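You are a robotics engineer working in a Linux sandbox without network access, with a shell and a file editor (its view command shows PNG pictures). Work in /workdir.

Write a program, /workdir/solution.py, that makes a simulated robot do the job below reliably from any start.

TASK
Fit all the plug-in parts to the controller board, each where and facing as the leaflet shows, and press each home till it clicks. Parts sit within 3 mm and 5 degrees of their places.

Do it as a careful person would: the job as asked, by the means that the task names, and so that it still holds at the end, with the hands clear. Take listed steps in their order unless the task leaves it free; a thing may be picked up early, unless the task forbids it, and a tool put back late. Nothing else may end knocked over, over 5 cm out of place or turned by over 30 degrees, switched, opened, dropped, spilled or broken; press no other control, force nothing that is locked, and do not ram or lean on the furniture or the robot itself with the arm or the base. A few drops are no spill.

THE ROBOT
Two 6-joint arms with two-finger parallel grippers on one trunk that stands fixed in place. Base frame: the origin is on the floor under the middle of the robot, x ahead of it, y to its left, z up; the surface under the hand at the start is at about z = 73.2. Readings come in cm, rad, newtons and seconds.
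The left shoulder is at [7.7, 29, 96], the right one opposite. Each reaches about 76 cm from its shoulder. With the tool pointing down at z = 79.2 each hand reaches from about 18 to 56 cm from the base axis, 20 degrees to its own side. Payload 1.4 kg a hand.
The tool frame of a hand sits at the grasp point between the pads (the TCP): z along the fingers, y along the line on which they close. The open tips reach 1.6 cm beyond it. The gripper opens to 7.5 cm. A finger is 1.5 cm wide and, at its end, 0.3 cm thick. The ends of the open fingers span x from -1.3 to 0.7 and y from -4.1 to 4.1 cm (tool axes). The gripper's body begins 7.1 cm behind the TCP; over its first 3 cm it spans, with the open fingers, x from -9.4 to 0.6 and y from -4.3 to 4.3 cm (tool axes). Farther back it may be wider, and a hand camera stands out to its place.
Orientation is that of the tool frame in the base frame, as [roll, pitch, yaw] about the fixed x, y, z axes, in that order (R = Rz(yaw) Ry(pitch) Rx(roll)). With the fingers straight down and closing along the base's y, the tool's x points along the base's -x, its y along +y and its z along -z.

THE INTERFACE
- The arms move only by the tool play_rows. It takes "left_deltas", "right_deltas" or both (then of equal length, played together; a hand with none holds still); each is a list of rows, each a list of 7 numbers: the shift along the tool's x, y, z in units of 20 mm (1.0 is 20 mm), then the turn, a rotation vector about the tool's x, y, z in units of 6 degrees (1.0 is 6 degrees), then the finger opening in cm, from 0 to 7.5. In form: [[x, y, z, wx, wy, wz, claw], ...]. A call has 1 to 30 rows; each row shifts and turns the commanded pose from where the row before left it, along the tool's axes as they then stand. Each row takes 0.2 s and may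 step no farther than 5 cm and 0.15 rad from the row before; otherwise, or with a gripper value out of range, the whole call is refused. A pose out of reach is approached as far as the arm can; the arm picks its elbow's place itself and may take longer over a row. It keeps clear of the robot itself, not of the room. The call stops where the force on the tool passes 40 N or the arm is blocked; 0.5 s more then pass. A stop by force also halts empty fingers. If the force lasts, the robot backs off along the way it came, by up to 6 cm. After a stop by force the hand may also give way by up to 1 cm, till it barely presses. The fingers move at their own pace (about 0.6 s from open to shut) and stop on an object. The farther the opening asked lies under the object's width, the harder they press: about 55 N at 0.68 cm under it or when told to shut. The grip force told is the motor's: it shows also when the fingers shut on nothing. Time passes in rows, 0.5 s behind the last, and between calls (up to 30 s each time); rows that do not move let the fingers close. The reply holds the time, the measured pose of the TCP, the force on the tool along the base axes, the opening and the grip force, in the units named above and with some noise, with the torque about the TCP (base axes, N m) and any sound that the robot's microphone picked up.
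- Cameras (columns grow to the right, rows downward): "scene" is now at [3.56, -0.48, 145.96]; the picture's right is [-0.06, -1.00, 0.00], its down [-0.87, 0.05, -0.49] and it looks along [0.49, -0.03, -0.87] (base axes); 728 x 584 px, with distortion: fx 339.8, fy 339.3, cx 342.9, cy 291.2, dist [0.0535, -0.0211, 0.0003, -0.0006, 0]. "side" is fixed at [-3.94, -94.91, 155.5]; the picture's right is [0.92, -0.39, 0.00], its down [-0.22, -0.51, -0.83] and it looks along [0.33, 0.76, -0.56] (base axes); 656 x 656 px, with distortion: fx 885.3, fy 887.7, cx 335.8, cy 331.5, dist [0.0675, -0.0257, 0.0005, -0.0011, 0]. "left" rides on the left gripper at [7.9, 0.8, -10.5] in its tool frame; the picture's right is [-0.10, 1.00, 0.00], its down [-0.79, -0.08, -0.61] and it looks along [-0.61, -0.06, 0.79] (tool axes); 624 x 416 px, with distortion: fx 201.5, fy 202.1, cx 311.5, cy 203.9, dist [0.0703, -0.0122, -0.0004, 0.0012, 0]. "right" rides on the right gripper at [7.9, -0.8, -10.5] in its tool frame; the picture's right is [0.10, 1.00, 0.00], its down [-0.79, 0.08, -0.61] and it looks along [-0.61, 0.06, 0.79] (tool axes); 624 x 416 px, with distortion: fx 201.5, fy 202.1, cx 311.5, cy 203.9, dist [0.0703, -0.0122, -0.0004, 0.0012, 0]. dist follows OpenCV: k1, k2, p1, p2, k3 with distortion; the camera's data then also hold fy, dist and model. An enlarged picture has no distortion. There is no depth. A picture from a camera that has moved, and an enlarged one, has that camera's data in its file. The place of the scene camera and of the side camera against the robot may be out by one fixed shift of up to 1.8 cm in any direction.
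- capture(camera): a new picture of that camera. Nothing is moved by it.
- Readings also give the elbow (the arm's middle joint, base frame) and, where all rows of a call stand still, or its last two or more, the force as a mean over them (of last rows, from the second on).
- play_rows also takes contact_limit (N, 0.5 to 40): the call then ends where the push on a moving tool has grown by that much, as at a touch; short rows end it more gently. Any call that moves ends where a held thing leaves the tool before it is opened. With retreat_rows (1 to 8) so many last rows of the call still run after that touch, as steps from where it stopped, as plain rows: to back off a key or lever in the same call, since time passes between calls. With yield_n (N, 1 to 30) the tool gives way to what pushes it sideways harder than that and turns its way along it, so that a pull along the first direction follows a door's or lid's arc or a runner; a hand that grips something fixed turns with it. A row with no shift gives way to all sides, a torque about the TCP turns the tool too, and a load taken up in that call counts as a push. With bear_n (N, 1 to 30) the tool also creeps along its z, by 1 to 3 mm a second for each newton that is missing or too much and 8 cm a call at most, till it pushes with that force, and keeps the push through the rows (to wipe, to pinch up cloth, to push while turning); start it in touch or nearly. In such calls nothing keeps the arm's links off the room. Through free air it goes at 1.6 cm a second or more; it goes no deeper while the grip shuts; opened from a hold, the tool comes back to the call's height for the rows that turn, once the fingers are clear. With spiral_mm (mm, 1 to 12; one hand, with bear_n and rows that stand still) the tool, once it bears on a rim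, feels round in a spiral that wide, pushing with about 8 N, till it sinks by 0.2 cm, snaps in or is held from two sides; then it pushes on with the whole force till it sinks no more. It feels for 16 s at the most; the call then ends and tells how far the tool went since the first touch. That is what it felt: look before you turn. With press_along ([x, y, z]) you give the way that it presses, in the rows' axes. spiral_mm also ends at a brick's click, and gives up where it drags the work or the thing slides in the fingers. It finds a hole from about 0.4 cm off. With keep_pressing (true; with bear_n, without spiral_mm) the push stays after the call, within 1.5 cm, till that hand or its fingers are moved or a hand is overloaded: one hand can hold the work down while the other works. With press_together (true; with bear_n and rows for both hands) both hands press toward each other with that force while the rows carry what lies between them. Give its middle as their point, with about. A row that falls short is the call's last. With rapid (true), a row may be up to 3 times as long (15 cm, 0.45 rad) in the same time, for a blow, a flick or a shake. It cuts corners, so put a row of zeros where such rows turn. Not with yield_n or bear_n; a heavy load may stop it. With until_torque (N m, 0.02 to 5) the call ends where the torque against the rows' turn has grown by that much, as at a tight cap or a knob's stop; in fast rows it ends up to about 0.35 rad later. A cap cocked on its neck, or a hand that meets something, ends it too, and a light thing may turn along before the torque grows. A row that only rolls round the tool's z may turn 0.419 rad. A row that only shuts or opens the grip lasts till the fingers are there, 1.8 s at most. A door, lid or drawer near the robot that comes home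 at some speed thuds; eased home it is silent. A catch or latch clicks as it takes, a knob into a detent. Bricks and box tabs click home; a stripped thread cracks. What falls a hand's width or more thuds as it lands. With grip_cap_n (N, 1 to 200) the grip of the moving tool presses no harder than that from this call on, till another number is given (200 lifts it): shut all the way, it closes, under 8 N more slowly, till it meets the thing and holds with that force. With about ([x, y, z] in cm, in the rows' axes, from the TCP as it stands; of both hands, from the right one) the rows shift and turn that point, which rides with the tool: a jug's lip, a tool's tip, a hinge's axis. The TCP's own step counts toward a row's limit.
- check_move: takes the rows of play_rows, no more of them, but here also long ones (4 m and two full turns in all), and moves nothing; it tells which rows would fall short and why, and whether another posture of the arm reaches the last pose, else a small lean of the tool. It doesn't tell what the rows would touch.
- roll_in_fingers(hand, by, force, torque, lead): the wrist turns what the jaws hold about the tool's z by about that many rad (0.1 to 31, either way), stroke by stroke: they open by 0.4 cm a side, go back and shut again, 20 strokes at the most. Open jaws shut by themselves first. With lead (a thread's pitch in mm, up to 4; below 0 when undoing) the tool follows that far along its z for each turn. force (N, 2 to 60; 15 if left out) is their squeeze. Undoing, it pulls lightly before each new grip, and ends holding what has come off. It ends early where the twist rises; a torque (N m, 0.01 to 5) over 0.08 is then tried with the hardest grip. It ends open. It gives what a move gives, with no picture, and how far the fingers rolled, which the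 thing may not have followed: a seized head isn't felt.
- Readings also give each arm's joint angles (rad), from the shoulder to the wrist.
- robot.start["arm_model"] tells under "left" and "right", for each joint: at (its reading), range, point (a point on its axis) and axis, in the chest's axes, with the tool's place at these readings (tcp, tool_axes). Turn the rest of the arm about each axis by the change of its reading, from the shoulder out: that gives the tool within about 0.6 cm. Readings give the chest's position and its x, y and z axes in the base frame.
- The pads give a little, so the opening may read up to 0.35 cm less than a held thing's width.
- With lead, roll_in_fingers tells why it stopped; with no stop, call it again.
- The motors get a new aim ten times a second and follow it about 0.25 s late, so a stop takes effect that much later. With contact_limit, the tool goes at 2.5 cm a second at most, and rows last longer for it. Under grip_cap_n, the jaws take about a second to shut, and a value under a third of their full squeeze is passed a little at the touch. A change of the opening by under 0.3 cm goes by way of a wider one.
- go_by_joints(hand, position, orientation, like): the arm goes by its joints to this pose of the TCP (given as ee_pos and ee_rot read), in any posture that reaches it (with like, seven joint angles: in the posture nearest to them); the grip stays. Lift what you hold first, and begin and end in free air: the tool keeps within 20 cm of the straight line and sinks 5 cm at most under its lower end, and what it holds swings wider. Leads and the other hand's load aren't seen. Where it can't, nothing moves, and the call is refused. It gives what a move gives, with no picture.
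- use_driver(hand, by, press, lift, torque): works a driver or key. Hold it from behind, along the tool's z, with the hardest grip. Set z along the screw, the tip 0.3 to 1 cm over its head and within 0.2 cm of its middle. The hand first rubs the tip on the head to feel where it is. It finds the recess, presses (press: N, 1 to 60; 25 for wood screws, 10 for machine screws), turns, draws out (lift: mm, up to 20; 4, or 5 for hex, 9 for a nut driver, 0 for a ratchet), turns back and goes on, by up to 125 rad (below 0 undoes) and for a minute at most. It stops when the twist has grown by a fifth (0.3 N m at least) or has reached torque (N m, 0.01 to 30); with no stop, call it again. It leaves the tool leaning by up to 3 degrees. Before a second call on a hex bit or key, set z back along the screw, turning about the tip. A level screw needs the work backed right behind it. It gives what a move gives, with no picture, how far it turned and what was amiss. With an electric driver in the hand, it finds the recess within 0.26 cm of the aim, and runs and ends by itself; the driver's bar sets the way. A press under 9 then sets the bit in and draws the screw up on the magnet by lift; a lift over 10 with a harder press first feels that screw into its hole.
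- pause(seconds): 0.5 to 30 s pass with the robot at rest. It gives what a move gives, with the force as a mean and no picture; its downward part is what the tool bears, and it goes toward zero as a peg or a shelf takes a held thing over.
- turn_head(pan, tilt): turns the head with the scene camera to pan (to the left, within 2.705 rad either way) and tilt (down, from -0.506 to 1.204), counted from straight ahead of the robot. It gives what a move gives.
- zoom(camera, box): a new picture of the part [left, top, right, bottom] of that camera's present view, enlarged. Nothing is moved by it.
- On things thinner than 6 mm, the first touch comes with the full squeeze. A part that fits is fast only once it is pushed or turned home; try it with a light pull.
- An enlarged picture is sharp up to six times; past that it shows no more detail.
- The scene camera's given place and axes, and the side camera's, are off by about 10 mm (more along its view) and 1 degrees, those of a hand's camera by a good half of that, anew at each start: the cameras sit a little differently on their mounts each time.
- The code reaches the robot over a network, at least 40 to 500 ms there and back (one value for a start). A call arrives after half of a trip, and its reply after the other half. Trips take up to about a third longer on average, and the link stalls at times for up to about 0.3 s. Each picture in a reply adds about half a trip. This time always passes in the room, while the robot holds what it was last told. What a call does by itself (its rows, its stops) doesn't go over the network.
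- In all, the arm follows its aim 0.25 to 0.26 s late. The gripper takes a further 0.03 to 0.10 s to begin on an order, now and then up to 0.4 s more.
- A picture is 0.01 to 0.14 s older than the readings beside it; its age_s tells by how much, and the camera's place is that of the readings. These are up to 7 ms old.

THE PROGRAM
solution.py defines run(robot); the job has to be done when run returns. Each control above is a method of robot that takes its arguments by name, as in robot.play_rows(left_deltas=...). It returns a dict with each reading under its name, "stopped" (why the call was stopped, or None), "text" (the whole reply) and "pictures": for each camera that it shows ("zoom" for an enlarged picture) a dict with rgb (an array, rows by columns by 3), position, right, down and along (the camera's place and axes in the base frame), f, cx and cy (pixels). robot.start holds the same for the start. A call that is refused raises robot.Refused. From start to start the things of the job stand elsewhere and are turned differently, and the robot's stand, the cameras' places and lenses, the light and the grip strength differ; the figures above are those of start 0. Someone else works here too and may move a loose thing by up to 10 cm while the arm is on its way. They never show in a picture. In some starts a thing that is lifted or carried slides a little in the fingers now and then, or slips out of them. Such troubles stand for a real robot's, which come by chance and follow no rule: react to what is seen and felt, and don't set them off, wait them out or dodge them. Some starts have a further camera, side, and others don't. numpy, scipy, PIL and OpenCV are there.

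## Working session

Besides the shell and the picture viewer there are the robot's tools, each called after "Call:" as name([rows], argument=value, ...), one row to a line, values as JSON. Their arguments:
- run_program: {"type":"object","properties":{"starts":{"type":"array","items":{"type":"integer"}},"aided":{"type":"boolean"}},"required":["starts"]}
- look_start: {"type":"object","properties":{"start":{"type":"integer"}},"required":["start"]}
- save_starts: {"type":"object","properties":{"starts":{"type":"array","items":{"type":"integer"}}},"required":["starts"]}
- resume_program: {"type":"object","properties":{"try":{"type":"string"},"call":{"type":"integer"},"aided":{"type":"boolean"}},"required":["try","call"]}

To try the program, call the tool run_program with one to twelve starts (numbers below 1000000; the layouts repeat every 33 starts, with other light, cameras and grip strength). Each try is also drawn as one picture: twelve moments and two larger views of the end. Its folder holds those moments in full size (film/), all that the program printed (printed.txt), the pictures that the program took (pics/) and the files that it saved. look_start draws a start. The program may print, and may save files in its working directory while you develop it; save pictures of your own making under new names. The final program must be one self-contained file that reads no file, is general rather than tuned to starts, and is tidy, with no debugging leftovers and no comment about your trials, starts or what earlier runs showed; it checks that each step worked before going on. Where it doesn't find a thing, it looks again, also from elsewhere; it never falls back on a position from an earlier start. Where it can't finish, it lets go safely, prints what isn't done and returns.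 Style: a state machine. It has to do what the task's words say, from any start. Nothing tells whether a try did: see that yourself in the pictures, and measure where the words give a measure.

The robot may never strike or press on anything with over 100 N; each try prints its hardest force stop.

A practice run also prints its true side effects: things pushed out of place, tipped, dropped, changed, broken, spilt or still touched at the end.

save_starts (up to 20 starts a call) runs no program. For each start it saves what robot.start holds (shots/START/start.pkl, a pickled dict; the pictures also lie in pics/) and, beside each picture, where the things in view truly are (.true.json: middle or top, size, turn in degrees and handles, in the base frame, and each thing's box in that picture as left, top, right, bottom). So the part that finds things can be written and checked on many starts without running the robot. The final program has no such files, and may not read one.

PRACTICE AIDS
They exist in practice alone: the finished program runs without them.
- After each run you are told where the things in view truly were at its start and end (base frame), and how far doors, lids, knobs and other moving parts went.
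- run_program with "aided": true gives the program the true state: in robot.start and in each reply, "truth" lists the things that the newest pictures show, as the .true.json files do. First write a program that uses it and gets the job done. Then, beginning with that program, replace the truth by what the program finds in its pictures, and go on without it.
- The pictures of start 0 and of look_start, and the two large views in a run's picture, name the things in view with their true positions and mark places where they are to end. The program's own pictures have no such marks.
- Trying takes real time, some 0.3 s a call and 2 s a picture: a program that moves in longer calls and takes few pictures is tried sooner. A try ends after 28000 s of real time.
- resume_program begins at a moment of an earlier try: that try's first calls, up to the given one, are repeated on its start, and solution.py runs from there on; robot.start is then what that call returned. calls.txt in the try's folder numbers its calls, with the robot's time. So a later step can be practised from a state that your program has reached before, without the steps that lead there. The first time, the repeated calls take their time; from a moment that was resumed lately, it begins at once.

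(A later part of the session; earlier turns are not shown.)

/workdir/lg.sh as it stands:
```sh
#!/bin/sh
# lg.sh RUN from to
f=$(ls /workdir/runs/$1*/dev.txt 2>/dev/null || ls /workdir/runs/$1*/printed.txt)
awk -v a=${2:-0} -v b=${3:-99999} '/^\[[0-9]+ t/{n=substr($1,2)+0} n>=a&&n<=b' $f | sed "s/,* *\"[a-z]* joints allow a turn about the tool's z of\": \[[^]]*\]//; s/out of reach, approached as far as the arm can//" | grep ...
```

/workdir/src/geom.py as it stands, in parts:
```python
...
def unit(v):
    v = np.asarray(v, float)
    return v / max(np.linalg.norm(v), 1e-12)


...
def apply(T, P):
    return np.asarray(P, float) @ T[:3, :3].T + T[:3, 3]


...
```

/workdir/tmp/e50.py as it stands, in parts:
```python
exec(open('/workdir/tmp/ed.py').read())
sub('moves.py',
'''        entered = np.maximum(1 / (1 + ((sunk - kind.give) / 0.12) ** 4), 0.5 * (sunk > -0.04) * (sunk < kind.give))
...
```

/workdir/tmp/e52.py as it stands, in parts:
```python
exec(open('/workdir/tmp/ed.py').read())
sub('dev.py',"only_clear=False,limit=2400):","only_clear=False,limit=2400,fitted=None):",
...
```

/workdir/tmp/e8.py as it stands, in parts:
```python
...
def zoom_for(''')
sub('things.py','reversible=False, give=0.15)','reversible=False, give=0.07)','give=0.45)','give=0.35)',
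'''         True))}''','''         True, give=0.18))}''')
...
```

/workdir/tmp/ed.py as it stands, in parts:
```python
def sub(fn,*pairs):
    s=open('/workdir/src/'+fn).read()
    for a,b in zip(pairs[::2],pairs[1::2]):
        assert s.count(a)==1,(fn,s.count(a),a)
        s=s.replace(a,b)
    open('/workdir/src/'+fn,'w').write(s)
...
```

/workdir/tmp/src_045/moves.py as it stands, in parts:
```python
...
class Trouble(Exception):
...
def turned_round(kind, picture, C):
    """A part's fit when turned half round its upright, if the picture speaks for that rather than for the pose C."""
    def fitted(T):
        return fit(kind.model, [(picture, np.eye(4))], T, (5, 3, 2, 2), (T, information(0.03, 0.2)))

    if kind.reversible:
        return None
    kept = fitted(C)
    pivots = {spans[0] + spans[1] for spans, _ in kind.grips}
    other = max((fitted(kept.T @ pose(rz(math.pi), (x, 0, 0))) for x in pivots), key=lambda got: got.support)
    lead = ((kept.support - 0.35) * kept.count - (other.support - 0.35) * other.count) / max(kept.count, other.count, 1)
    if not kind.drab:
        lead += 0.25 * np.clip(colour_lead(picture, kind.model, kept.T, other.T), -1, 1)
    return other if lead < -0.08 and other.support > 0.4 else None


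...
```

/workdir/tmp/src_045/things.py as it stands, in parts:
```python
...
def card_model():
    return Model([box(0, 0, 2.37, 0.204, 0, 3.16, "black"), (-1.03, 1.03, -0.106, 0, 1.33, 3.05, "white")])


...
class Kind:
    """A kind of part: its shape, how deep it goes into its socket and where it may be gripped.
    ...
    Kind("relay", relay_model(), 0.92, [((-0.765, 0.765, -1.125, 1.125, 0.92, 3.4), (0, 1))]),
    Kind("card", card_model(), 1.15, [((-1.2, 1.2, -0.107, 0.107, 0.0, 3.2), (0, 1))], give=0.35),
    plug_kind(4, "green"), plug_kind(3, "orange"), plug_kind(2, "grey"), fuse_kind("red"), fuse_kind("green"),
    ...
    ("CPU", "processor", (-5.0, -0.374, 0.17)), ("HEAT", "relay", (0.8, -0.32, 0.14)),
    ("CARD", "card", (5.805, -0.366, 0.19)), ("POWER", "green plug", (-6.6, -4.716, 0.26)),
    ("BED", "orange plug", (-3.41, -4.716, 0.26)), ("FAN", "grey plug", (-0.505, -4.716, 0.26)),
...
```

View /workdir/tmp/m.jpg

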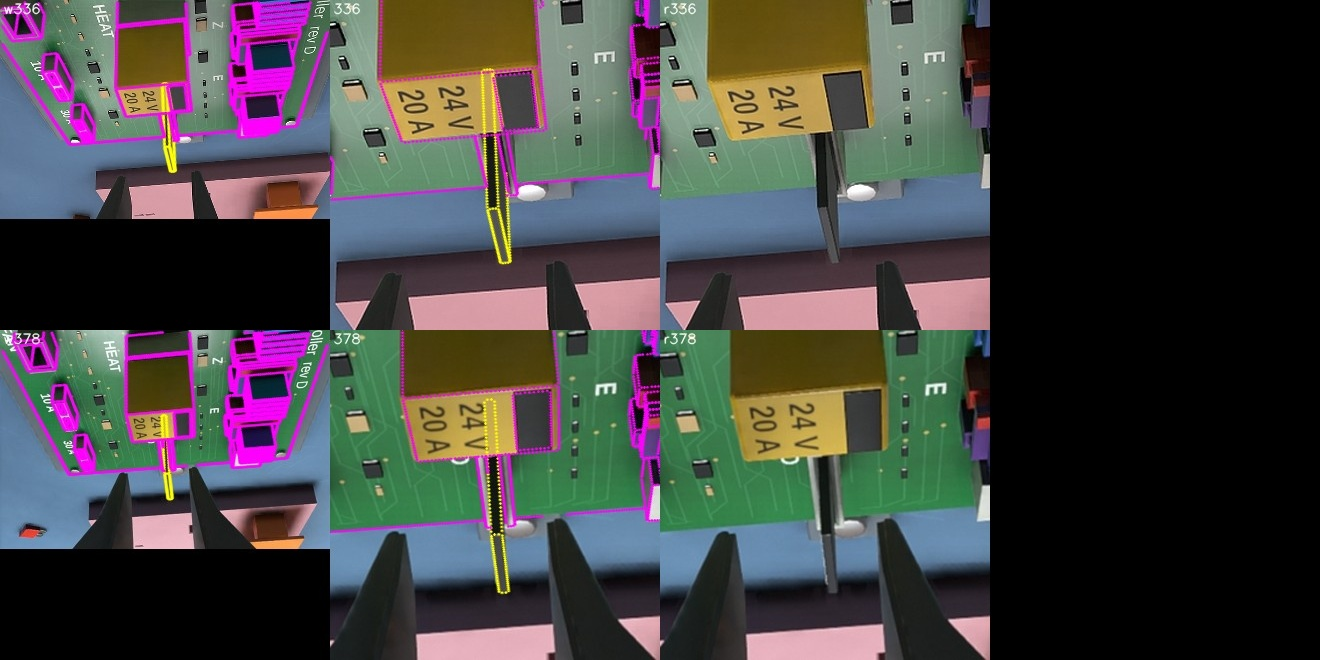

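```bash
cd /workdir && ./lg.sh 045_start150 934 966 | grep -v extra | cut -c1-150 | head -50; cat src/plan.py
```

```text
[935 t2311 r2522] straddle green plug
   #936 check every row is in reach
   reach 1 calls [ 0.08 -0.    0.08]
   reach 4 calls [ 0.16  0.29 -0.2 ]
[941 t2318 r2525] grasp green plug
[942 t2320 r2526] lift green plug
[943 t2321 r2527] inspect green plug
   #944 hold 0.88 w2.06 [ 0.2 -0.9 -0.6] [0.26 0.03 0.11]
[944 t2321 r2528] decide green plug
   next 0.4 r x+0- tip[0.03, -0.28, 1.35] fit
[944 t2321 r2528] align green plug
   #946 hold 0.88 w2.06 [ 0.1 -0.3 -0.2] [ 0.01 -0.   -0.02]
   #946 board 0.67 [-0.2 -0.   0.1] [-0.01  0.12  0.04]
      off [-0.71 -0.84  1.81] [-0.3  0.4  1.5] F [-0.  1.  2.] e -0.06 
[946 t2325 r2531] set_on green plug
   reach 2 calls [-0.03  0.08  0.24]
   creep True 4
   #955 hold 0.88 w2.05 [-0.1  0.6  0.1] [ 0.02 -0.   -0.02]
   #955 board 0.69 [-0.1 -0.   0. ] [-0.09  0.06  0.04]
      TOUCH 0.76 [-0.07 -0.07 -0.01] [-0.9  0.7 -0.4] F [ 0. -1.  6.] e -0.04 
[955 t2334 r2538] press green plug
   push -14.0 [-0. -1.  9.] z 79.15 
   push -19.0 [ 0.  0. 13.] z 78.98 
   #958 play_rows STOP None HEARD snap
   push -24.0 [ 2.  0. 18.] z 78.56 snap
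   push -19.0 [-0.  0. 12.] z 78.54 snap
   push -1.0 [0. 1. 2.] z 78.53 snap
[963 t2344 r2544] verify green plug
   #964 board 0.68 [-0.  -0.1  0.1] [-0.07  0.04  0.02]
   #964 home 0.88 [-0.3 -0.2  0.8] [ 0.02  0.05 -0.12]
Fitted the green plug (POWER).
[964 t2344 r2546] approach orange plug
   plan 1.7 r y+0- tip[0.11, 0.0, 1.05] fit
   #966 locate 1.56 [-0.4  1.  -0.8] [-0.52  0.14 -0.02]
   plan 1.6 r y+15- tip[0.03, 0.0, 1.19] fit
[966 t2349 r2549] straddle orange plug
   #967 check every row is in reach
   reach 1 calls [ 0.18  0.04 -0.05]
   reach 1 calls [0.01 0.03 0.06]
from finder import *

# ---------------------------------------------------------------- grasps

BACK_OFF = 4.5
LEANS, ROLLS = (-0.45, -0.22, 0, 0.25, 0.5, 0.68, 0.82), (0, -0.25, 0.25, -0.45, 0.45)


class Grasps:
    """Ways to hold a part: the tool's pose G in the part's frame, the middle of the pads' contact there,
    the width held, how poor the hold is, and a family number shared by those that are turned alike."""

    def __init__(self, G, contact, width, cost, family):
        self.G, self.contact, self.width, self.cost, self.family = G, contact, width, cost, family

    def __len__(self):
        return len(self.G)

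    def __getitem__(self, index):
        return Grasps(*(a[index] for a in (self.G, self.contact, self.width, self.cost, self.family)))


def placed_points(T, width, points):
    """The x, y and z of gripper points for each of several tool poses and openings."""
    T = T.astype(np.float32)
    spread = T[:, :3, 1:2] * np.asarray(width, np.float32).reshape(-1, 1, 1) / 2
    return (np.concatenate([T[:, :3, :3], spread], 2) @ points.T + T[:, :3, 3:]).transpose(1, 0, 2)


def clash(model, G, width):
    """Whether the gripper would be inside a part, for each of several poses in the part's frame and openings."""
    x, y, z = placed_points(G, width, np.vstack([TIP_POINTS, BODY_POINTS]))
    return np.any([((x > x0) & (x < x1) & (y > y0) & (y < y1) & (z > z0) & (z < z1)).any(1)
                   for (x0, y0, z0), (x1, y1, z1) in zip(model.lo, model.hi) if min(x1 - x0, y1 - y0) > 0.1], axis=0)


def tip_places(low, high, axis, R):
    """Places of the TCP for gripping a box along an axis with the tool turned by R, more and less deep."""
    lead = max((k for k in range(3) if k != axis), key=lambda k: abs(R[k, 2]))
    side, way = 3 - axis - lead, np.sign(R[lead, 2])
    corner = max(way * (R[lead, 0] * x + R[lead, 2] * TIP) for x in FINGER[0][1:3])
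    pad = R[side] @ (-0.2, 0, TIP - 0.3)
    near = (low if way > 0 else high)[lead]
    extent = high[lead] - low[lead]
    depths = np.unique(np.minimum((0.5, 0.72, 1.0, 1.35), extent - 0.08)) if extent > 0.4 else np.array([extent, 0.5, 0.6])
    places = np.zeros((len(depths), 9, 3))
    places[..., axis] = (low[axis] + high[axis]) / 2
    places[..., lead] = near + way * (depths[:, None] - corner)
    places[..., side] = np.linspace(low[side] - 0.3, high[side] + 0.3, 9) - pad
    return places.reshape(-1, 3)


@functools.lru_cache(None)
def grasps_of(kind):
    pad = np.array([(x, 0, z) for z in np.arange(TIP - 0.04, -0.3, -0.08) for x in np.arange(*finger_section(z)[:2], 0.08)])
    found = []
    for spans, axes in kind.grips:
        low, high = np.array(spans[::2]), np.array(spans[1::2])
        for axis, step, flip in itertools.product(axes, range(24), (-1, 1)):
            across = np.eye(3)[axis]
            R = tool_frame(rot(step * math.pi / 12 * across) @ ((0, 0, -1) if axis < 2 else (0, 1, 0)), flip * across)
            for place in tip_places(low, high, axis, R):
                touching = pad @ R.T + place
                touching = touching[np.all((touching > low) & (touching < high), axis=1)]
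                area = len(touching) * 0.08 ** 2
                if area > 0.115:
                    found.append((pose(R, place), touching.mean(0), high[axis] - low[axis], 0.25 / min(area, 1.6),
                                  48 * axis + 2 * step + (flip > 0)))
    grasps = Grasps(*map(np.array, zip(*found)))
    grasps.cost += 0.3 * clash(kind.model, grasps.G @ pose(None, (0, 0, 0.3)), grasps.width + 0.1)
    grasps.cost += 0.5 * clash(kind.model, grasps.G, grasps.width + 2.0)
    return grasps[~clash(kind.model, grasps.G, grasps.width + 0.1)]


def reach_costs(arm, T, caution=0.0):
    """How awkward tool poses are for an arm, the way back from them included; infinite out of its reach.
    caution weighs the risk that a grasp turns out a little unlike its plan."""
    poses = [arm.solve(P) for P in (T, T @ pose(None, (0, 0, -BACK_OFF)))]
    margin = np.minimum(*(joint_margin(q - arm.errors[OFFSET]) for q in poses))
    room, spare = np.minimum(*map(arm.body_room, poses)), np.minimum(*map(slack, poses))
    costs = 0.05 / np.maximum(margin, 0.02) + 35 * np.maximum(0.08 - margin, 0) + 0.8 * np.maximum(4 - room, 0)
    costs += caution * (50 * np.maximum(0.07 - np.minimum(margin, spare), 0) + 1.5 * np.maximum(2.2 - room, 0))
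    return np.where((margin > 0.012) & (spare > 0.002) & (room > 0.8), costs, np.inf)


def slants(T):
    """How far from upright a hand's camera looks at the fingertips, for each tool pose."""
    return np.arccos(np.clip(T[:, 2, :3] @ unit(CAMERA_PLACE - (0, 0, TIP)), -1, 1))


def clearance(relief, T, width, points, margin):
    """How high the lowest of some gripper points is above what lies within a margin of it, for each tool pose."""
    x, y, z = placed_points(T, width, points)
    return (z - relief.heights_at(x, y, margin)).min(1)


def width_between_pads(points):
    """How wide the share of some points (tool axes) is that lies well between the pads. What is wider beside them squirts out."""
    x, y, z = points.T
    least, greatest = finger_section(z)[:2]
    y = y[(z < TIP - 0.1) & (x > least + 0.1) & (x < greatest - 0.1)]
    return np.ptp(y) if len(y) else 0.0


def opening_for(relief, model, T, G, width):
    """The widest opening that there is room for, around a part at the pose T with the tool at G in its frame."""
    for spare, margin in ((2.0, 0.8), (1.3, 0.5), (1.0, 0.3), (0.75, 0.3)):
        behind = clash(model, G[None], width + spare + 0.8)[0] and not clash(model, G[None], width + 0.6)[0]
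        if clearance(relief, (T @ G)[None], width + spare, TIP_POINTS, margin)[0] > -0.1 and not behind:
            return min(width + spare, 7.5)
    return width + 0.5


# ---------------------------------------------------------------- passing a part from hand to hand

GIVER_SPARE, TAKER_SPARE = 0.6, 0.9
MEETING_TURNS = Rotation.random(4000, random_state=0).as_matrix()


def gripper_gaps(giver, taker, points):
    """For each pair of grasps: the gap between the giver's gripper and some points of the taker's."""
    T = (np.linalg.inv(giver.G)[:, None] @ taker.G).reshape(-1, 4, 4)
    held = np.repeat(giver.width, len(taker)).astype(np.float32)[:, None]
    swept = points.copy()
    swept[:, 1] += np.where(np.abs(points[:, 1]) > 0, points[:, 3] * TAKER_SPARE / 2, 0)
    x, y, z = placed_points(T, np.tile(taker.width, len(giver)), swept)
    beside = np.abs(y) - held / 2
    beside -= np.clip(beside, 0, GIVER_SPARE / 2)
    gaps = [hull.gap(x, beside, z) for hull in FINGER_HULLS[1][:1 if points is TIP_POINTS else 3]]
    if points is not TIP_POINTS:
        gaps += [hull.gap(x, y, z) for hull in BODY_HULLS]
    return np.min([gap.min(1) for gap in gaps], axis=0).reshape(len(giver), len(taker))


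def share_in_sight(model, watcher, holder):
    """How much of a part the camera of one grasp sees past the gripper of another."""
    V = inv(shifted(pose(tool_frame((-0.5, 0, 0.87), (0, 1, 0))), CAMERA_PLACE + (0, 0, -2))) @ inv(watcher.G[0])
    P = apply(V, (model.outline + model.centre) / 2)
    hulls = gripper_hulls(V @ holder.G[0], holder.width[0])
    return np.mean(np.min([hull.depths(place, P / P[:, 2:]) for hull, place in hulls], axis=0) > P[:, 2] - 1.5)


# ---------------------------------------------------------------- what to do next with a part

class Plan:
    """An arm, its grasp, and what it does with the part: "fit", "put", "drop", "shove" or "pass" it, at or to the pose T."""

    def __init__(self, cost=np.inf, arm=None, grasp=None, action=None, T=None, taker=None, taken=None):
        self.cost, self.arm, self.grasp, self.action, self.T = cost, arm, grasp, action, T
        self.taker, self.taken = taker, taken


def cheapest(plans):
    return min(plans, key=lambda plan: plan.cost, default=Plan())


class Planner:
    """Finds the easiest way of bringing a part to one of its seats, or just out of the way if it isn't due."""

    PUTTING, PASSING = 2.0, 3.0

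    def __init__(self, arms, bench, part, others, seats, due):
        self.arms, self.bench, self.part, self.seats, self.due = arms, bench, part, seats, due
        self.relief = bench.relief.with_things(others)
        self.seat_relief = self.relief if due else bench.relief
        self.grasps = grasps_of(part.kind)
        self.fitting = {arm: self.fit_costs(arm, self.grasps).min(0) for arm in arms}
        self.stages, self.rests, self.meetings = {}, {}, {}

    def costs(self, arm, grasps, T, relief=None, caution=0.0):
        """How awkward each grasp is for an arm with the part at the pose T; infinite where it can't be had."""
        relief = relief or self.relief
        tools, costs = T @ grasps.G, np.full(len(grasps), np.inf)
        k = np.flatnonzero((tools[:, 2, 2] < -0.55) & (np.abs(tools[:, 2, 1]) < 0.66))
        costs[k] = grasps.cost[k] + reach_costs(arm, tools[k], caution)
        k = k[np.isfinite(costs[k])]
        k = k[clearance(relief, tools[k], grasps.width[k], BODY_POINTS, 0.8) > 0.4]
        tools, (x, y, z) = tools[k], placed_points(tools[k], grasps.width[k], TIP_POINTS)
        gaps = [(z - relief.heights_at(x, y, margin)).min(1) for margin in (0.1, 0.3, 0.6)]
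        found = costs[k] + 0.8 * np.arccos(-np.maximum(tools[:, 2, 2], -1)) ** 2 + 1.2 * (slants(tools) - 0.82) ** 2
        found += np.where(gaps[0] > -0.03, 0, np.where(gaps[0] > -0.25, 4, np.inf)) + 1.2 * (gaps[1] < -0.03) + 0.3 * (gaps[2] < -0.03)
        found += 0.1 * np.linalg.norm((grasps.contact[k] - self.part.model.centre) @ T[:2, :3].T, axis=1)
        for hand, family in self.part.failed_grasps:
            found += (1.0 if hand is arm else 0.4) * (1.5 * (grasps.family[k] == family) + (grasps.family[k] // 48 == family // 48))
        costs[:] = np.inf
        costs[k] = found
        return costs

    def fit_costs(self, arm, grasps):
        """The costs of pressing the part into each of its seats."""
        feet, contact = self.part.kind.feet[:, :2], grasps.contact[:, :2]
        off_centre = np.linalg.norm(contact - feet.mean(0), axis=1)
        overhang = np.linalg.norm(contact - np.clip(contact, feet.min(0), feet.max(0)), axis=1)
        edge_on = (np.abs(grasps.G[:, 1, 1]) > 0.7) * (not self.part.kind.stands)
        extra = 0.4 * off_centre + 0.6 * np.maximum(off_centre - 1, 0) + 8 * overhang + 0.3 * edge_on
        extra += np.arccos(np.clip(-grasps.G[:, 2, 2], -1, 1)) ** 2 + 50 * np.maximum(slants(grasps.G) - 0.9, 0) ** 2
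        extra += 6.0 * (grasps.width < 0.3) + 4 * np.maximum(grasps.cost - 0.6, 0)
        return np.array([self.costs(arm, grasps, shifted(seat, (0, 0, -0.25)), self.seat_relief, grasps is self.grasps) + extra
                         for seat in self.seats])

    def free_places(self, R):
        """Poses in which the part, tilted by R and turned about the upright, lies free on the table."""
        model, bench = self.part.model, self.bench
        free = cv2.distanceTransform((self.relief.heights < bench.table + 0.05).astype(np.uint8), cv2.DIST_L2, 3)
        free = Relief(free * Relief.CELL)
        front = max(bench.board.T[0, 3] - 19.5, 16.5)
        middles = apply(bench.board.T, np.pad(grid((-30, -16), (31, 16), 2.0).reshape(-1, 2), ((0, 0), (0, 1))))
        middles[:, 2] = bench.table - ((model.corners - model.centre) @ R[2]).min()
        body = np.vstack([(model.outline - model.centre) * (share, 1, 1) for share in (0, 0.33, 0.67, 1)])
        places = []
        for yaw in np.arange(8) * math.pi / 4:
            turn = rz(yaw) @ R
            spots = middles[:, None] + body @ turn.T
            room = np.minimum(free.at(spots), spots[..., 0] - front).min(1)
            for arm in self.arms:
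                away = np.linalg.norm(middles[:, :2] - (31, 4 * SIDE[arm.hand]), axis=1)
                costs = np.where(room > 1.0, 3.0 / np.clip(room, 1, 5) - 0.2 + 0.03 * away, np.inf)
                costs += 0.2 * (middles[:, 1] * SIDE[arm.hand] < 0)
                for _ in range(2):
                    k = costs.argmin()
                    if np.isfinite(costs[k]):
                        places.append((costs[k], pose(turn, middles[k] - turn @ model.centre)))
                    costs = np.where(np.linalg.norm(middles - middles[k], axis=1) < 9, np.inf, costs)
        return places

    def stages_for(self, rest):
        """Free places for one way of resting, each with its grasps' costs and the cost of going on from there."""
        if rest not in self.stages:
            places = self.free_places(self.part.kind.rests[rest])
            costs = {arm: np.array([self.costs(arm, self.grasps, T) for _, T in places]).reshape(-1, len(self.grasps))
                     for arm in self.arms}
            onward = np.full(len(places), 12.0)
            for arm in self.arms if places else ():
                onward = np.minimum(onward, (costs[arm] + self.fitting[arm]).min(1))
            for arm in self.arms if places and rest else ():
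                onward = np.minimum(onward, costs[arm].min(1) + self.PASSING + self.PUTTING + 5)
                plan = self.passing(arm, self.grasps, costs[arm].min(0), self.fitting[arm.partner], onward.min() + 1)
                if plan.arm:
                    before = np.array([self.costs(arm, plan.grasp, T)[0] for _, T in places])
                    onward = np.minimum(onward, plan.cost + before - before.min())
            self.stages[rest] = [(T, {arm: costs[arm][k] for arm in self.arms}, self.PUTTING + cost + onward[k])
                                 for k, (cost, T) in enumerate(places)]
        return self.stages[rest]

    def usable_rests(self, T):
        """The ways of resting to consider for a part that lay or lies at the pose T."""
        kind = self.part.kind
        nearest = int(np.argmax([rest[2] @ T[2, :3] for rest in kind.rests]))
        flattest = 1 + int(np.argmin([np.ptp(kind.model.corners @ rest[2]) for rest in kind.rests[1:]]))
        return {0, nearest} if kind.stands else {nearest or flattest, flattest}

    def put_costs(self, arm, grasps, rests):
        """For each grasp the least cost of putting the part down and going on, and the pose in which it does so."""
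        stages = [stage for rest in rests for stage in self.stages_for(rest)]
        if not stages:
            return np.full(len(grasps), np.inf), [None] * len(grasps)
        costs = np.array([(known[arm] if grasps is self.grasps else self.costs(arm, grasps, shifted(T, (0, 0, 0.25)))) + onward
                          for T, known, onward in stages])
        return costs.min(0), [stages[k][0] for k in costs.argmin(0)]

    def meeting(self, giver, given, taker, taken):
        """The cost of the best pose of the part for passing it between two grasps, and that pose."""
        key = giver.hand, given.family[0], taken.family[0]
        if key not in self.meetings:
            model, found = self.part.model, [(np.inf, None)]
            nearest = max(31, self.bench.board.T[0, 3] - 12), 0, 0
            for middle in np.add(nearest, ((0, 0, 13), (6, 0, 13), (1, 0, 19), (8, 0, 19), (5, 0, 25))):
                T = np.tile(np.eye(4), (len(MEETING_TURNS), 1, 1))
                T[:, :3, :3] = MEETING_TURNS
                T[:, :3, 3] = middle - MEETING_TURNS @ model.centre + (0, 0, self.bench.table)
                A, B = T @ given.G[0], T @ taken.G[0]
                k = np.flatnonzero(((A - B)[:, 1] @ (*-WRIST_TO_TCP, 1)) * SIDE[giver.hand] > 13)
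                costs = reach_costs(giver, A[k]) + reach_costs(taker, B[k]) + 0.08 * (middle[2] - 13)
                for i in np.argsort(costs)[:20]:
                    P = apply(T[k[i]], model.outline)
                    room = clearance(self.relief, np.array([A[k[i]], B[k[i]]]), 5.0, BODY_POINTS, 2.0).min()
                    if min(room, (P[:, 2] - self.relief.at(P, 2.0)).min()) > 2.5:
                        found.append((costs[i], T[k[i]]))
                        break
            self.meetings[key] = min(found, key=lambda f: f[0])
        return self.meetings[key]

    def passing(self, giver, grasps, before, after, limit):
        """The best plan under a limit that passes the part on, given the costs before and after for each grasp."""
        def families(grasps, costs):
            groups = [np.flatnonzero((grasps.family == f) & np.isfinite(costs)) for f in np.unique(grasps.family[np.isfinite(costs)])]
            return [(costs[k].min(), grasps[k], costs[k]) for k in groups]

        pairs = [(a[0] + b[0] + self.PASSING, a[1:], b[1:]) for a in families(grasps, before) for b in families(self.grasps, after)
                 if a[1].G[0, :3, 2] @ b[1].G[0, :3, 2] < 0.6]
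        best, taker = Plan(limit), giver.partner
        for least, (given, cost_given), (taken, cost_taken) in sorted(pairs, key=lambda p: p[0])[:400]:
            if least + 0.4 > best.cost:
                break
            if gripper_gaps(given[:1], taken[:1], BODY_POINTS)[0, 0] < -0.8:
                continue
            gaps = gripper_gaps(given, taken, TIP_POINTS)
            costs = np.where(gaps > 0.03, 30 * np.maximum(0.35 - gaps, 0) + 3 * np.maximum(0.7 - gaps, 0), np.inf) + cost_given[:, None] + cost_taken
            i, j = np.unravel_index(costs.argmin(), costs.shape)
            a, b, cost = given[[i]], taken[[j]], costs[i, j] + self.PASSING
            room = gripper_gaps(a, b, BODY_POINTS)[0, 0]
            cost += 1.2 * max(2.7 - room, 0) + 2.5 * self.part.passes.count((a.family[0], b.family[0]))
            cost += 3.0 * (self.part.kind.thin and min(a.width[0], b.width[0]) > 1)
            if cost + 0.3 > best.cost or room < 0.8:
                continue
            awkward, T = self.meeting(giver, a, taker, b)
            cost += awkward + 3.0 * (1 - share_in_sight(self.part.model, b, a))
            if cost < best.cost:
                best = Plan(cost, giver, a, "pass", T, taker, b)
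        return best if best.arm else Plan()

    def plan(self, starts, lay):
        """The best plan. starts holds arms, grasps and the costs of getting them; lay is how the part last lay."""
        plans = []
        for arm, grasps, before in starts if self.due else ():
            costs = self.fit_costs(arm, grasps) + before
            seat, k = np.unravel_index(costs.argmin(), costs.shape)
            plans.append(Plan(costs[seat, k], arm, grasps[[k]], "fit", self.seats[seat]))
        least = min(before.min() for _, _, before in starts) + min(costs.min() for costs in self.fitting.values())
        if cheapest(plans).cost < least + 3.0:
            return cheapest(plans)
        rests = self.usable_rests(lay)
        for arm, grasps, before in starts:
            costs, places = self.put_costs(arm, grasps, rests)
            k = np.argmin(costs + before)
            plans.append(Plan(costs[k] + before[k], arm, grasps[[k]], "put", places[k]))
        for arm, grasps, before in starts:
            after = self.put_costs(arm.partner, self.grasps, rests)[0]
            after = np.minimum(after, self.fitting[arm.partner]) if self.due else after
            plans.append(self.passing(arm, grasps, before, after, cheapest(plans).cost))
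        return cheapest(plans)

    def pick_up(self, bias=None):
        """The best plan from where the part lies; bias(arm, grasps) gives further costs."""
        T = self.part.T
        return self.plan([(arm, self.grasps, self.costs(arm, self.grasps, T) + (bias(arm, self.grasps) if bias else 0))
                          for arm in self.arms], T)

    def snatch(self):
        """The best plan that grips the part across whichever way there is room, to set it down in the open."""
        T, model = self.part.T, self.part.model
        points, found = apply(T, model.points(*model.edge_points(0.35)[:2])), []
        low, high = points[:, 2].min(), points[:, 2].max()
        level = T[:3, np.argmin(np.abs(T[2, :3]))]
        for step, lean, roll in itertools.product(range(24), LEANS, ROLLS):
            yaw = math.atan2(level[1], level[0]) + step * math.pi / 12
            R = rz(yaw) @ rx(roll) @ ry(math.pi - lean)
            skew = math.acos(min(np.abs(rz(yaw)[:, 1] @ T[:3, :3]).max(), 1))
            for aside in (-0.6, -0.3, 0.0, 0.3, 0.6):
                tip = self.part.middle + aside * rz(yaw)[:, 0]
                across = points[np.abs((points - tip) @ rz(yaw)[:, 0]) < 1.6] @ R[:, 1]
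                width = np.ptp(across)
                drop = (width + 1) / 2 * abs(math.sin(roll))
                tip[2] = max(low + 0.08 + drop, high - 1.3 - drop) + 0.54 * abs(math.sin(lean))
                tip += R[:, 1] * ((across.max() + across.min()) / 2 - tip @ R[:, 1])
                tool = pose(R, tip - R @ (-0.09, 0, TIP))
                if width < 6.5 and (roll == 0 or tip[2] + drop < high - 0.3):
                    wedge = np.clip(width - width_between_pads(apply(inv(tool), points)), 0, 0.5)
                    cost = abs(aside) + width + 4 * wedge + 12 * skew ** 2 + abs(lean) + 5 * abs(roll)
                    found.append((inv(T) @ tool, model.centre, width, cost, 144 + step))
        plans, grasps = [], Grasps(*map(np.array, zip(*found)))
        for arm in self.arms:
            costs = self.costs(arm, grasps, T)
            grasp = grasps[[costs.argmin()]]
            plans += [Plan(costs.min() + cost + self.costs(arm, grasp, place)[0], arm, grasp, "drop", place)
                      for cost, place in self.free_places(T[:3, :3])]
        return cheapest(plans)

    def pushers(self, points, way):
        """Poses of the fingertips on the table behind the part; the best have an edge or both tips level and square to the way."""
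        T, found = self.part.T, []
        middle = apply(T, np.reshape(self.part.kind.grips[0][0], (3, 2)).mean(1))
        for turn, askew, lean, roll in itertools.product(range(4), (0, -0.35, 0.35), LEANS, ROLLS + (0.65, -0.65)):
            yaw, cant = math.atan2(way[1], way[0]) + turn * math.pi / 2 + askew, abs(lean if turn % 2 else roll)
            R, claw = rz(yaw) @ rx(roll) @ ry(math.pi - lean), 0.2 if turn % 2 or cant > 0.3 else 0.8
            tips = placed_points(pose(R)[None], claw, TIP_POINTS)[:, 0].T
            lowest = tips[tips[:, 2] < tips[:, 2].min() + 0.3].mean(0)
            place = np.append(middle[:2] - lowest[:2], self.bench.table + 0.02 - tips[:, 2].min())
            front = ((tips + place)[tips[:, 2] + place[2] < points[:, 2].max() + 0.2] @ way).max()
            place -= way * (front + 0.3 - (points @ way).min())
            found.append((inv(T) @ pose(R, place), apply(inv(T), place + lowest), claw,
                          abs(lean) + abs(roll) + 2 * abs(askew) + 4 * cant, 192 + round(12 * yaw / math.pi) % 24))
        return Grasps(*map(np.array, zip(*found)))

    def shove(self):
        """The best plan that pushes the part over the table to where it can be gripped."""
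        T, model = self.part.T, self.part.model
        points, plans = apply(T, model.points(*model.edge_points(0.5)[:2])), []
        for heading in np.arange(16) * math.pi / 8 if points[:, 2].min() < self.bench.table + 0.3 else ():
            way, ends = rz(heading)[:, 0], []
            for length in range(1, 13):
                if self.relief.at(points + length * way, 0.3).max() > self.bench.table + 0.1:
                    break
                if length % 3 == 1 and length > 1:
                    onward = [self.costs(arm, self.grasps, shifted(T, (length + s) * way), caution=1.0).min()
                              for arm in self.arms for s in (-1.5, 0)]
                    ends.append((min(max(onward[:2]), max(onward[2:])) + 0.15 * length, length))
            cost, length = min(ends, default=(np.inf, 0))
            grasps = cost < np.inf and self.pushers(points, way)
            for arm in self.arms if grasps else ():
                costs = np.max([self.costs(arm, grasps, shifted(T, s * length * way), caution=1.0) for s in (0, 0.5, 1)], axis=0)
                plans.append(Plan(cost + costs.min(), arm, grasps[[costs.argmin()]], "shove", shifted(T, length * way)))
        return cheapest(plans)

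    def free_up(self):
        """The best plan for a part that has no good grasp where it lies. A flat one is better pushed than snatched."""
        snatch, shove = self.snatch(), self.shove()
        shove.cost += -4.0 if self.part.kind.thin else 5.0
        return cheapest([snatch, shove])

    def set_down(self, arm, grasp):
        """The best plan that sets a held part down, however it then lies."""
        plans = []
        for lean in (0.0, 0.4):
            for cost, place in self.free_places(ry(math.pi - lean) @ grasp.G[0, :3, :3].T):
                tool = place @ grasp.G
                place = shifted(place, (0, 0, max(0.1 - clearance(self.relief, tool, grasp.width, TIP_POINTS, 0.1)[0], 0)))
                plans.append(Plan(cost + self.costs(arm, grasp, place)[0], arm, grasp, "drop", place))
        return cheapest(plans)

    def carry_on(self, arm, grasp, lay):
        """The best plan for the part in an arm's grasp."""
        return self.plan([(arm, grasp, np.zeros(1))], lay)


# ---------------------------------------------------------------- the way out for a part that is stuck in the board

class WayOut:
    """The easiest ways between the sockets to the board's edge, in the board's frame."""

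    CELL, LOW, HIGH = 0.2, np.array([-14.0, -11.0]), np.array([14.0, 11.0])
    MOVES = [(i, j) for i in (-1, 0, 1) for j in (-1, 0, 1) if i or j]

    def __init__(self, relief, board, size):
        spots = grid(self.LOW, self.HIGH, self.CELL).transpose(1, 0, 2)
        heights = relief.at(apply(board, np.pad(spots, ((0, 0), (0, 0), (0, 1)))), 0.1) - board[2, 3]
        room = cv2.distanceTransform((heights < 0.2).astype(np.uint8), cv2.DIST_L2, 5) * self.CELL
        below = np.linalg.norm(spots[:, :, None] - STANDOFFS, axis=3).min(2)
        toll = 1 + 25 * np.maximum(1.35 - room, 0) ** 2 + 25 * np.maximum(1.8 - below, 0) ** 2
        self.costs = np.where((np.abs(spots) - BOARD.hi[0, :2]).max(2) > size + 0.6, 0.0, 1e6)
        for _ in range(150):
            for move in self.MOVES:
                self.costs = np.minimum(self.costs, np.roll(self.costs, move, (0, 1)) + toll * math.hypot(*move))

    def heading(self, point):
        """The way to go from a point."""
        start = cell = np.clip(((point[:2] - self.LOW) / self.CELL).round().astype(int), 6, np.array(self.costs.shape) - 7)
        for _ in range(5):
            if self.costs[tuple(cell)] > 0:
                cell = cell + min(self.MOVES, key=lambda move: self.costs[tuple(cell + move)])
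        return unit(np.append(cell - start + 0.01 * point[:2] / (9, 6), 0))
```

```bash
cd /workdir && python - <<'E'
exec(open('/workdir/tmp/ed.py').read())
sub('things.py','Kind("card", card_model(), 1.15,','Kind("card", card_model(), 1.32,','(5.805, -0.366, 0.19)','(5.805, -0.366, 0.02)')
sub('moves.py','''    if kind.reversible:
        return None
    kept = fitted(C)''','''    edge_on = kind.thin and abs(unit(apply(C, kind.model.centre)) @ C[:3, 1]) < 0.3
    if kind.reversible or edge_on:
        return None
    kept = fitted(C)''')
E
grep -h "TURNED ROUND" -B3 runs/04[25]_*/dev.txt | grep -v "reach\|check" | cut -c1-100 | head -60; ./lg.sh 045_start143 500 720 | grep -v "extra\|reach\|check" | cut -c1-150 | head -100
```

```text
   push -34.0 [ 1. -2. 25.] z 77.86 
   push -38.0 [ 1. -2. 28.] z 77.84 
   push -1.0 [-0.  0.  5.] z 78.35 
   #131 TURNED ROUND 0.48
--
[295 t544 r608] hand_over processor
[299 t553 r615] inspect processor
   #300 TURNED ROUND 0.70
--
[335 t513 r518] verify card
   #336 board 0.61 [-0.1 -0.1 -0.2] [ 0.02 -0.08 -0.04]
   #336 home 0.90 [ 0.5 -0.2 -0.2] [-0.02 -0.23 -0.05]
   #336 TURNED ROUND 0.82
--
[377 t599 r606] verify card
   #378 board 0.59 [ 0.1  0.1 -0. ] [ 0.05 -0.03 -0.12]
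   #378 home 0.85 [ 0.3 -0.1 -0.2] [-0.02 -0.21 -0.04]
   #378 TURNED ROUND 0.81
[505 t816 r853] verify card
   #506 board 0.69 [0. 0. 0.] [ 0.11  0.02 -0.01]
   #506 home 0.90 [-2.2  0.4 -0.2] [ 0.02 -0.12  0.11]
Fitted the card (CARD).
[506 t816 r861] approach green plug
   plan 11.3 r y+165+ tip[0.03, 0.0, 3.23] put [33. 17. 77.]
   #509 locate 1.60 [ 2.7 -0.5 -0.6] [ 0.11  0.04 -0.08]
   plan 11.3 r y+165+ tip[0.03, 0.0, 3.23] put [33. 17. 77.]
[509 t838 r912] straddle bridge
[515 t848 r916] grasp bridge
[516 t850 r917] lift bridge
[517 t852 r918] inspect bridge
   #518 hold 0.91 w4.28 [-0.4  0.   0. ] [ 0.02 -0.02 -0.06]
[518 t852 r919] decide bridge
   next 10.6 r y+165+ tip[-0.26, 0.02, 3.42] put [33. 17. 77.]
[518 t852 r919] put_down bridge
[523 t863 r932] approach green plug
   plan 6.7 r x+90+ tip[0.0, 0.61, 0.83] pass > y+0+ tip[-0.11, 0.0, 1.55] gap 0.35 4.0 [35. -1. 85.]
   #525 locate 0.43 None
TROUBLE the green plug isn't where it was
[525 t873 r944] recover green plug
[528 t881 r948] look_around green plug
[537 t882 r962] find_parts green plug
[537 t882 r977] approach green plug
   plan 7.7 l y+105- tip[0.46, 0.0, 1.16] pass > y+0- tip[-0.9, 0.0, 0.87] gap 0.68 3.2 [40.  1. 85.]
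   #539 locate 0.75 None
TROUBLE the green plug isn't where it was
[539 t897 r988] recover green plug
[542 t907 r992] look_around green plug
[551 t908 r1003] find_parts green plug
[551 t908 r1008] approach green plug
   plan 10.1 l y-135- tip[1.14, 0.0, 1.13] pass > y+0- tip[-0.9, 0.0, 1.55] gap 0.76 3.6 [41.  1. 86.]
   #553 locate 0.53 None
TROUBLE the green plug isn't where it was
[553 t926 r1029] recover green plug
[556 t937 r1033] look_around green plug
[565 t938 r1044] find_parts green plug
[565 t938 r1050] search green plug
[599 t1046 r1139] look_around green plug
[609 t1052 r1151] find_parts green plug
[609 t1052 r1166] approach green plug
   plan 7.4 r x-165- tip[0.0, -0.49, 1.15] pass > y-15- tip[0.18, 0.0, 1.69] gap 0.65 3.1 [41. -1. 86.]
   #611 locate 0.70 None
TROUBLE the green plug isn't where it was
[611 t1076 r1185] recover green plug
[614 t1089 r1190] look_around green plug
[623 t1090 r1200] find_parts green plug
[623 t1090 r1211] approach green plug
   plan 7.7 r y-135- tip[-0.87, 0.0, 1.59] pass > y+0+ tip[0.9, 0.0, 1.05] gap 0.78 3.2 [41. -1. 86.]
   #625 locate 0.48 None
TROUBLE the green plug isn't where it was
[625 t1112 r1229] recover green plug
[628 t1124 r1233] look_around green plug
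[637 t1125 r1243] find_parts green plug
[637 t1125 r1253] approach green plug
   plan 9.2 r y+90- tip[0.54, 0.0, 1.31] pass > y-15- tip[-0.82, 0.0, 1.19] gap 0.81 3.7 [40. -1. 85.]
   #639 locate 0.87 [-86.9 -31.2 -18.6] [ 2.97  1.92 -0.12]
   plan 19.0 r ?+0- tip[0.01, -0.27, 0.98] drop [32. -3. 73.]
   #641 locate 0.69 None
TROUBLE the green plug isn't where it was
[641 t1158 r1293] recover green plug
[644 t1169 r1297] look_around green plug
[653 t1170 r1307] find_parts green plug
[653 t1170 r1319] approach green plug
   plan 7.9 l x+135+ tip[0.0, -0.12, 1.24] pass > y+15- tip[0.03, 0.0, 1.47] gap 0.35 2.7 [41.  1. 86.]
   #655 locate 1.40 [-137.4   10.5    7.6] [-1.6   0.54 -0.9 ]
   plan 7.9 r y-30+ tip[0.05, 0.0, 1.14] put [32. -3. 73.]
   #658 locate 0.86 [-22.2 145.8  77.5] [ 0.17 -0.9   0.08]
   plan 9.3 l y+165- tip[0.15, 0.0, 1.15] pass > y+15- tip[-0.64, 0.0, 1.69] gap 0.42 3.8 [34.  1. 86.]
   #661 locate 0.72 None
TROUBLE the green plug isn't where it was
[661 t1222 r1365] recover green plug
[664 t1233 r1369] look_around green plug
[673 t1234 r1378] find_parts green plug
[673 t1234 r1387] approach green plug
   plan 7.9 l x+135+ tip[0.0, -0.12, 1.24] pass > y+15- tip[0.03, 0.0, 1.47] gap 0.35 2.7 [41.  1. 86.]
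   #675 locate 1.43 [-132.3   21.1   14.5] [-1.55  0.61 -0.72]
   plan 13.1 l x-90+ tip[0.0, 0.24, 1.31] pass > x+15+ tip[0.0, -0.86, 1.01] gap 0.53 3.4 [40.  0. 85.]
[675 t1254 r1404] straddle green plug
[687 t1273 r1413] grasp green plug
TROUBLE the fingers missed the green plug
[688 t1274 r1414] recover green plug
[691 t1282 r1418] look_around green plug
[700 t1284 r1428] find_parts green plug
[700 t1284 r1435] approach green plug
   plan 8.8 l x+135+ tip[0.0, -0.12, 1.24] pass > y+15- tip[0.03, 0.0, 1.47] gap 0.35 2.7 [41.  1. 86.]
   #702 locate 1.45 [-137.4   11.1   10.2] [-1.58  0.41 -0.86]
   plan 8.0 r y-30+ tip[0.05, 0.0, 1.32] put [32. -3. 73.]
   #705 locate 0.90 [136.4  12.1  -1.5] [ 0.54 -0.55  0.04]
   plan 10.3 l x+135+ tip[0.0, 0.23, 1.24] pass > y+15- tip[-0.31, 0.0, 1.69] gap 0.51 3.1 [41.  1. 86.]
   #708 locate 0.99 [-131.5  -42.2   -5.3] [-1.29 -2.37 -0.23]
   plan 6.9 r y-30+ tip[0.39, 0.0, 1.32] put [32. -3. 73.]
   #711 locate 0.49 None
TROUBLE the green plug isn't where it was
[711 t1351 r1492] recover green plug
[714 t1361 r1496] look_around green plug
```

```bash
cd /workdir && ./lg.sh 045_start143 720 800 | grep -v "extra\|reach\|check" | cut -c1-150 | head -30;./lg.sh 045_start143 36 100 | grep -v "extra\|reach\|check" | cut -c1-150 | head -50; python view.py 045_start143 m.jpg 310 5 w81 w509 w525 w539 w553 w611 w625 w639 w655 w658 w661 w675 w702 w708 w711
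```

```text
[723 t1362 r1505] find_parts green plug
[723 t1362 r1514] approach green plug
   plan 8.9 l x+135+ tip[0.0, -0.12, 1.24] pass > y+15- tip[0.03, 0.0, 1.47] gap 0.35 2.7 [41.  1. 86.]
   #725 locate 1.41 [-133.1   11.7    8.8] [-1.64  0.33 -0.97]
   plan 12.9 r x-15- tip[0.0, 0.86, 1.01] put [32. -3. 73.]
   #728 locate 0.76 None
TROUBLE the green plug isn't where it was
[728 t1397 r1538] recover green plug
[731 t1407 r1542] look_around green plug
[740 t1408 r1551] find_parts green plug
[740 t1408 r1558] approach green plug
   plan 8.9 l x+135+ tip[0.0, -0.12, 1.24] pass > y+15- tip[0.03, 0.0, 1.47] gap 0.35 2.7 [41.  1. 86.]
   #742 locate 1.31 [-131.5   27.5   10.5] [-1.67 -0.13 -0.88]
   plan 16.1 l x-90+ tip[0.0, 0.24, 0.61] pass > x+0+ tip[0.0, -0.93, 0.87] gap 0.58 2.4 [40.  1. 85.]
[742 t1427 r1573] straddle green plug
[751 t1443 r1580] nestle green plug
   creep False 6
   #760 near 0.19 dz 0.79
[761 t1452 r1586] grasp green plug
TROUBLE the fingers missed the green plug
[762 t1454 r1587] recover green plug
[765 t1462 r1590] look_around green plug
[774 t1463 r1599] find_parts green plug
[774 t1463 r1602] search green plug
[41 t83 r100] find_parts 
    blue driver [57.3  7.4 74.3] tilt 0 yaw -47 score 1.23
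    blue driver [37.8 12.7 74.3] tilt 0 yaw 82 score 1.16
    blue driver [42.6 13.3 73.9] tilt 93 yaw -45 score 1.22
    purple driver [ 56.1 -13.7  74.3] tilt 0 yaw 12 score 1.00
    processor [32.4 34.6 74. ] tilt 0 yaw 100 score 1.25
    relay [58.6 -1.2 74.9] tilt 1 yaw -178 score 1.52
    card [54.  27.3 75.1] tilt 1 yaw -91 score 1.38
    green plug [43.3  1.8 76.2] tilt 90 yaw 101 score 0.62
    orange plug [34.3  3.8 74.2] tilt 0 yaw -93 score 1.36
    grey plug [ 33.5 -14.3  74.2] tilt 0 yaw 177 score 1.57
    red fuse [57.2 -8.  73.3] tilt 87 yaw -69 score 1.63
    green fuse [ 58.3 -25.9  73.6] tilt 103 yaw -143 score 1.04
    bridge [46.3 -0.2 76.4] tilt 1 yaw -1 score 1.46
[41 t83 r174] approach green plug
   plan 15.2 l y-15+ tip[-1.51, 0.0, 3.72] pass > y-165+ tip[0.18, 0.0, 3.23] gap 0.75 2.8 [34. -2. 86.]
   #43 locate 1.56 [0.4 0.5 0. ] [ 0.12  0.07 -0.17]
   plan 16.7 l y-15+ tip[-0.03, 0.0, 2.66] pass > y-165+ tip[-2.57, 0.0, 3.23] gap 1.23 3.2 [34. -2. 86.]
[43 t117 r202] straddle bridge
[50 t129 r207] grasp bridge
[51 t131 r208] loosen bridge
   #52 play_rows STOP stopped in row 3 (left hand): the arm was blocked; the commanded pose is now the measured  HEARD None
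   stroke [-3.88 -0.79  2.35] yaw 103 w 4.3 tq -0.07
[52 t133 r214] lift bridge
[53 t134 r215] inspect bridge
   #54 hold 0.71 w4.30 [ 1.3 -0.2  0.2] [ 0.01  0.01 -0.05]
[54 t134 r217] decide bridge
   next 14.5 l y-15+ tip[-0.13, -0.01, 2.57] pass > y-165+ tip[-2.57, 0.0, 3.23] gap 1.11 3.1 [34. -2. 86.]
[54 t134 r217] meet bridge
   #56 hold 0.60 w4.30 [ 0.2 -0.1 -0. ] [-0.03 -0.01  0.06]
[58 t147 r226] take bridge
   #59 passed 0.92 [ 0.   0.2 -0.1] [0.33 0.03 0.45]
   #62 passed 0.93 [-0.1 -0.4 -0.1] [-0.03  0.05 -0.02]
[66 t155 r233] hand_over bridge
[71 t164 r240] inspect bridge
   #72 hold 0.88 w4.31 [-0.9 -0.1 -0.6] [ 0.1  -0.02 -0.05]
[72 t164 r241] decide bridge
   next 11.2 r y-165+ tip[-2.55, 0.01, 3.44] put [ 32. -27.  77.]
[72 t164 r241] put_down bridge
[77 t177 r248] approach green plug
   plan 5.8 l y-45+ tip[-0.43, 0.0, 0.43] put [32. -3. 73.]
   #81 locate 0.41 None
TROUBLE the green plug isn't where it was
[81 t189 r261] recover green plug
[84 t201 r266] look_around green plug
[93 t202 r278] find_parts green plug
[93 t202 r290] approach green plug
   plan 14.4 r x-75+ tip[0.0, 0.38, 1.93] put [32. -4. 73.]
   #95 locate 0.88 [1.3 0.3 2.1] [-0.11  0.94  0.06]
   plan 12.4 r x-75+ tip[0.0, 0.16, 1.93] put [32. -4. 73.]
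```

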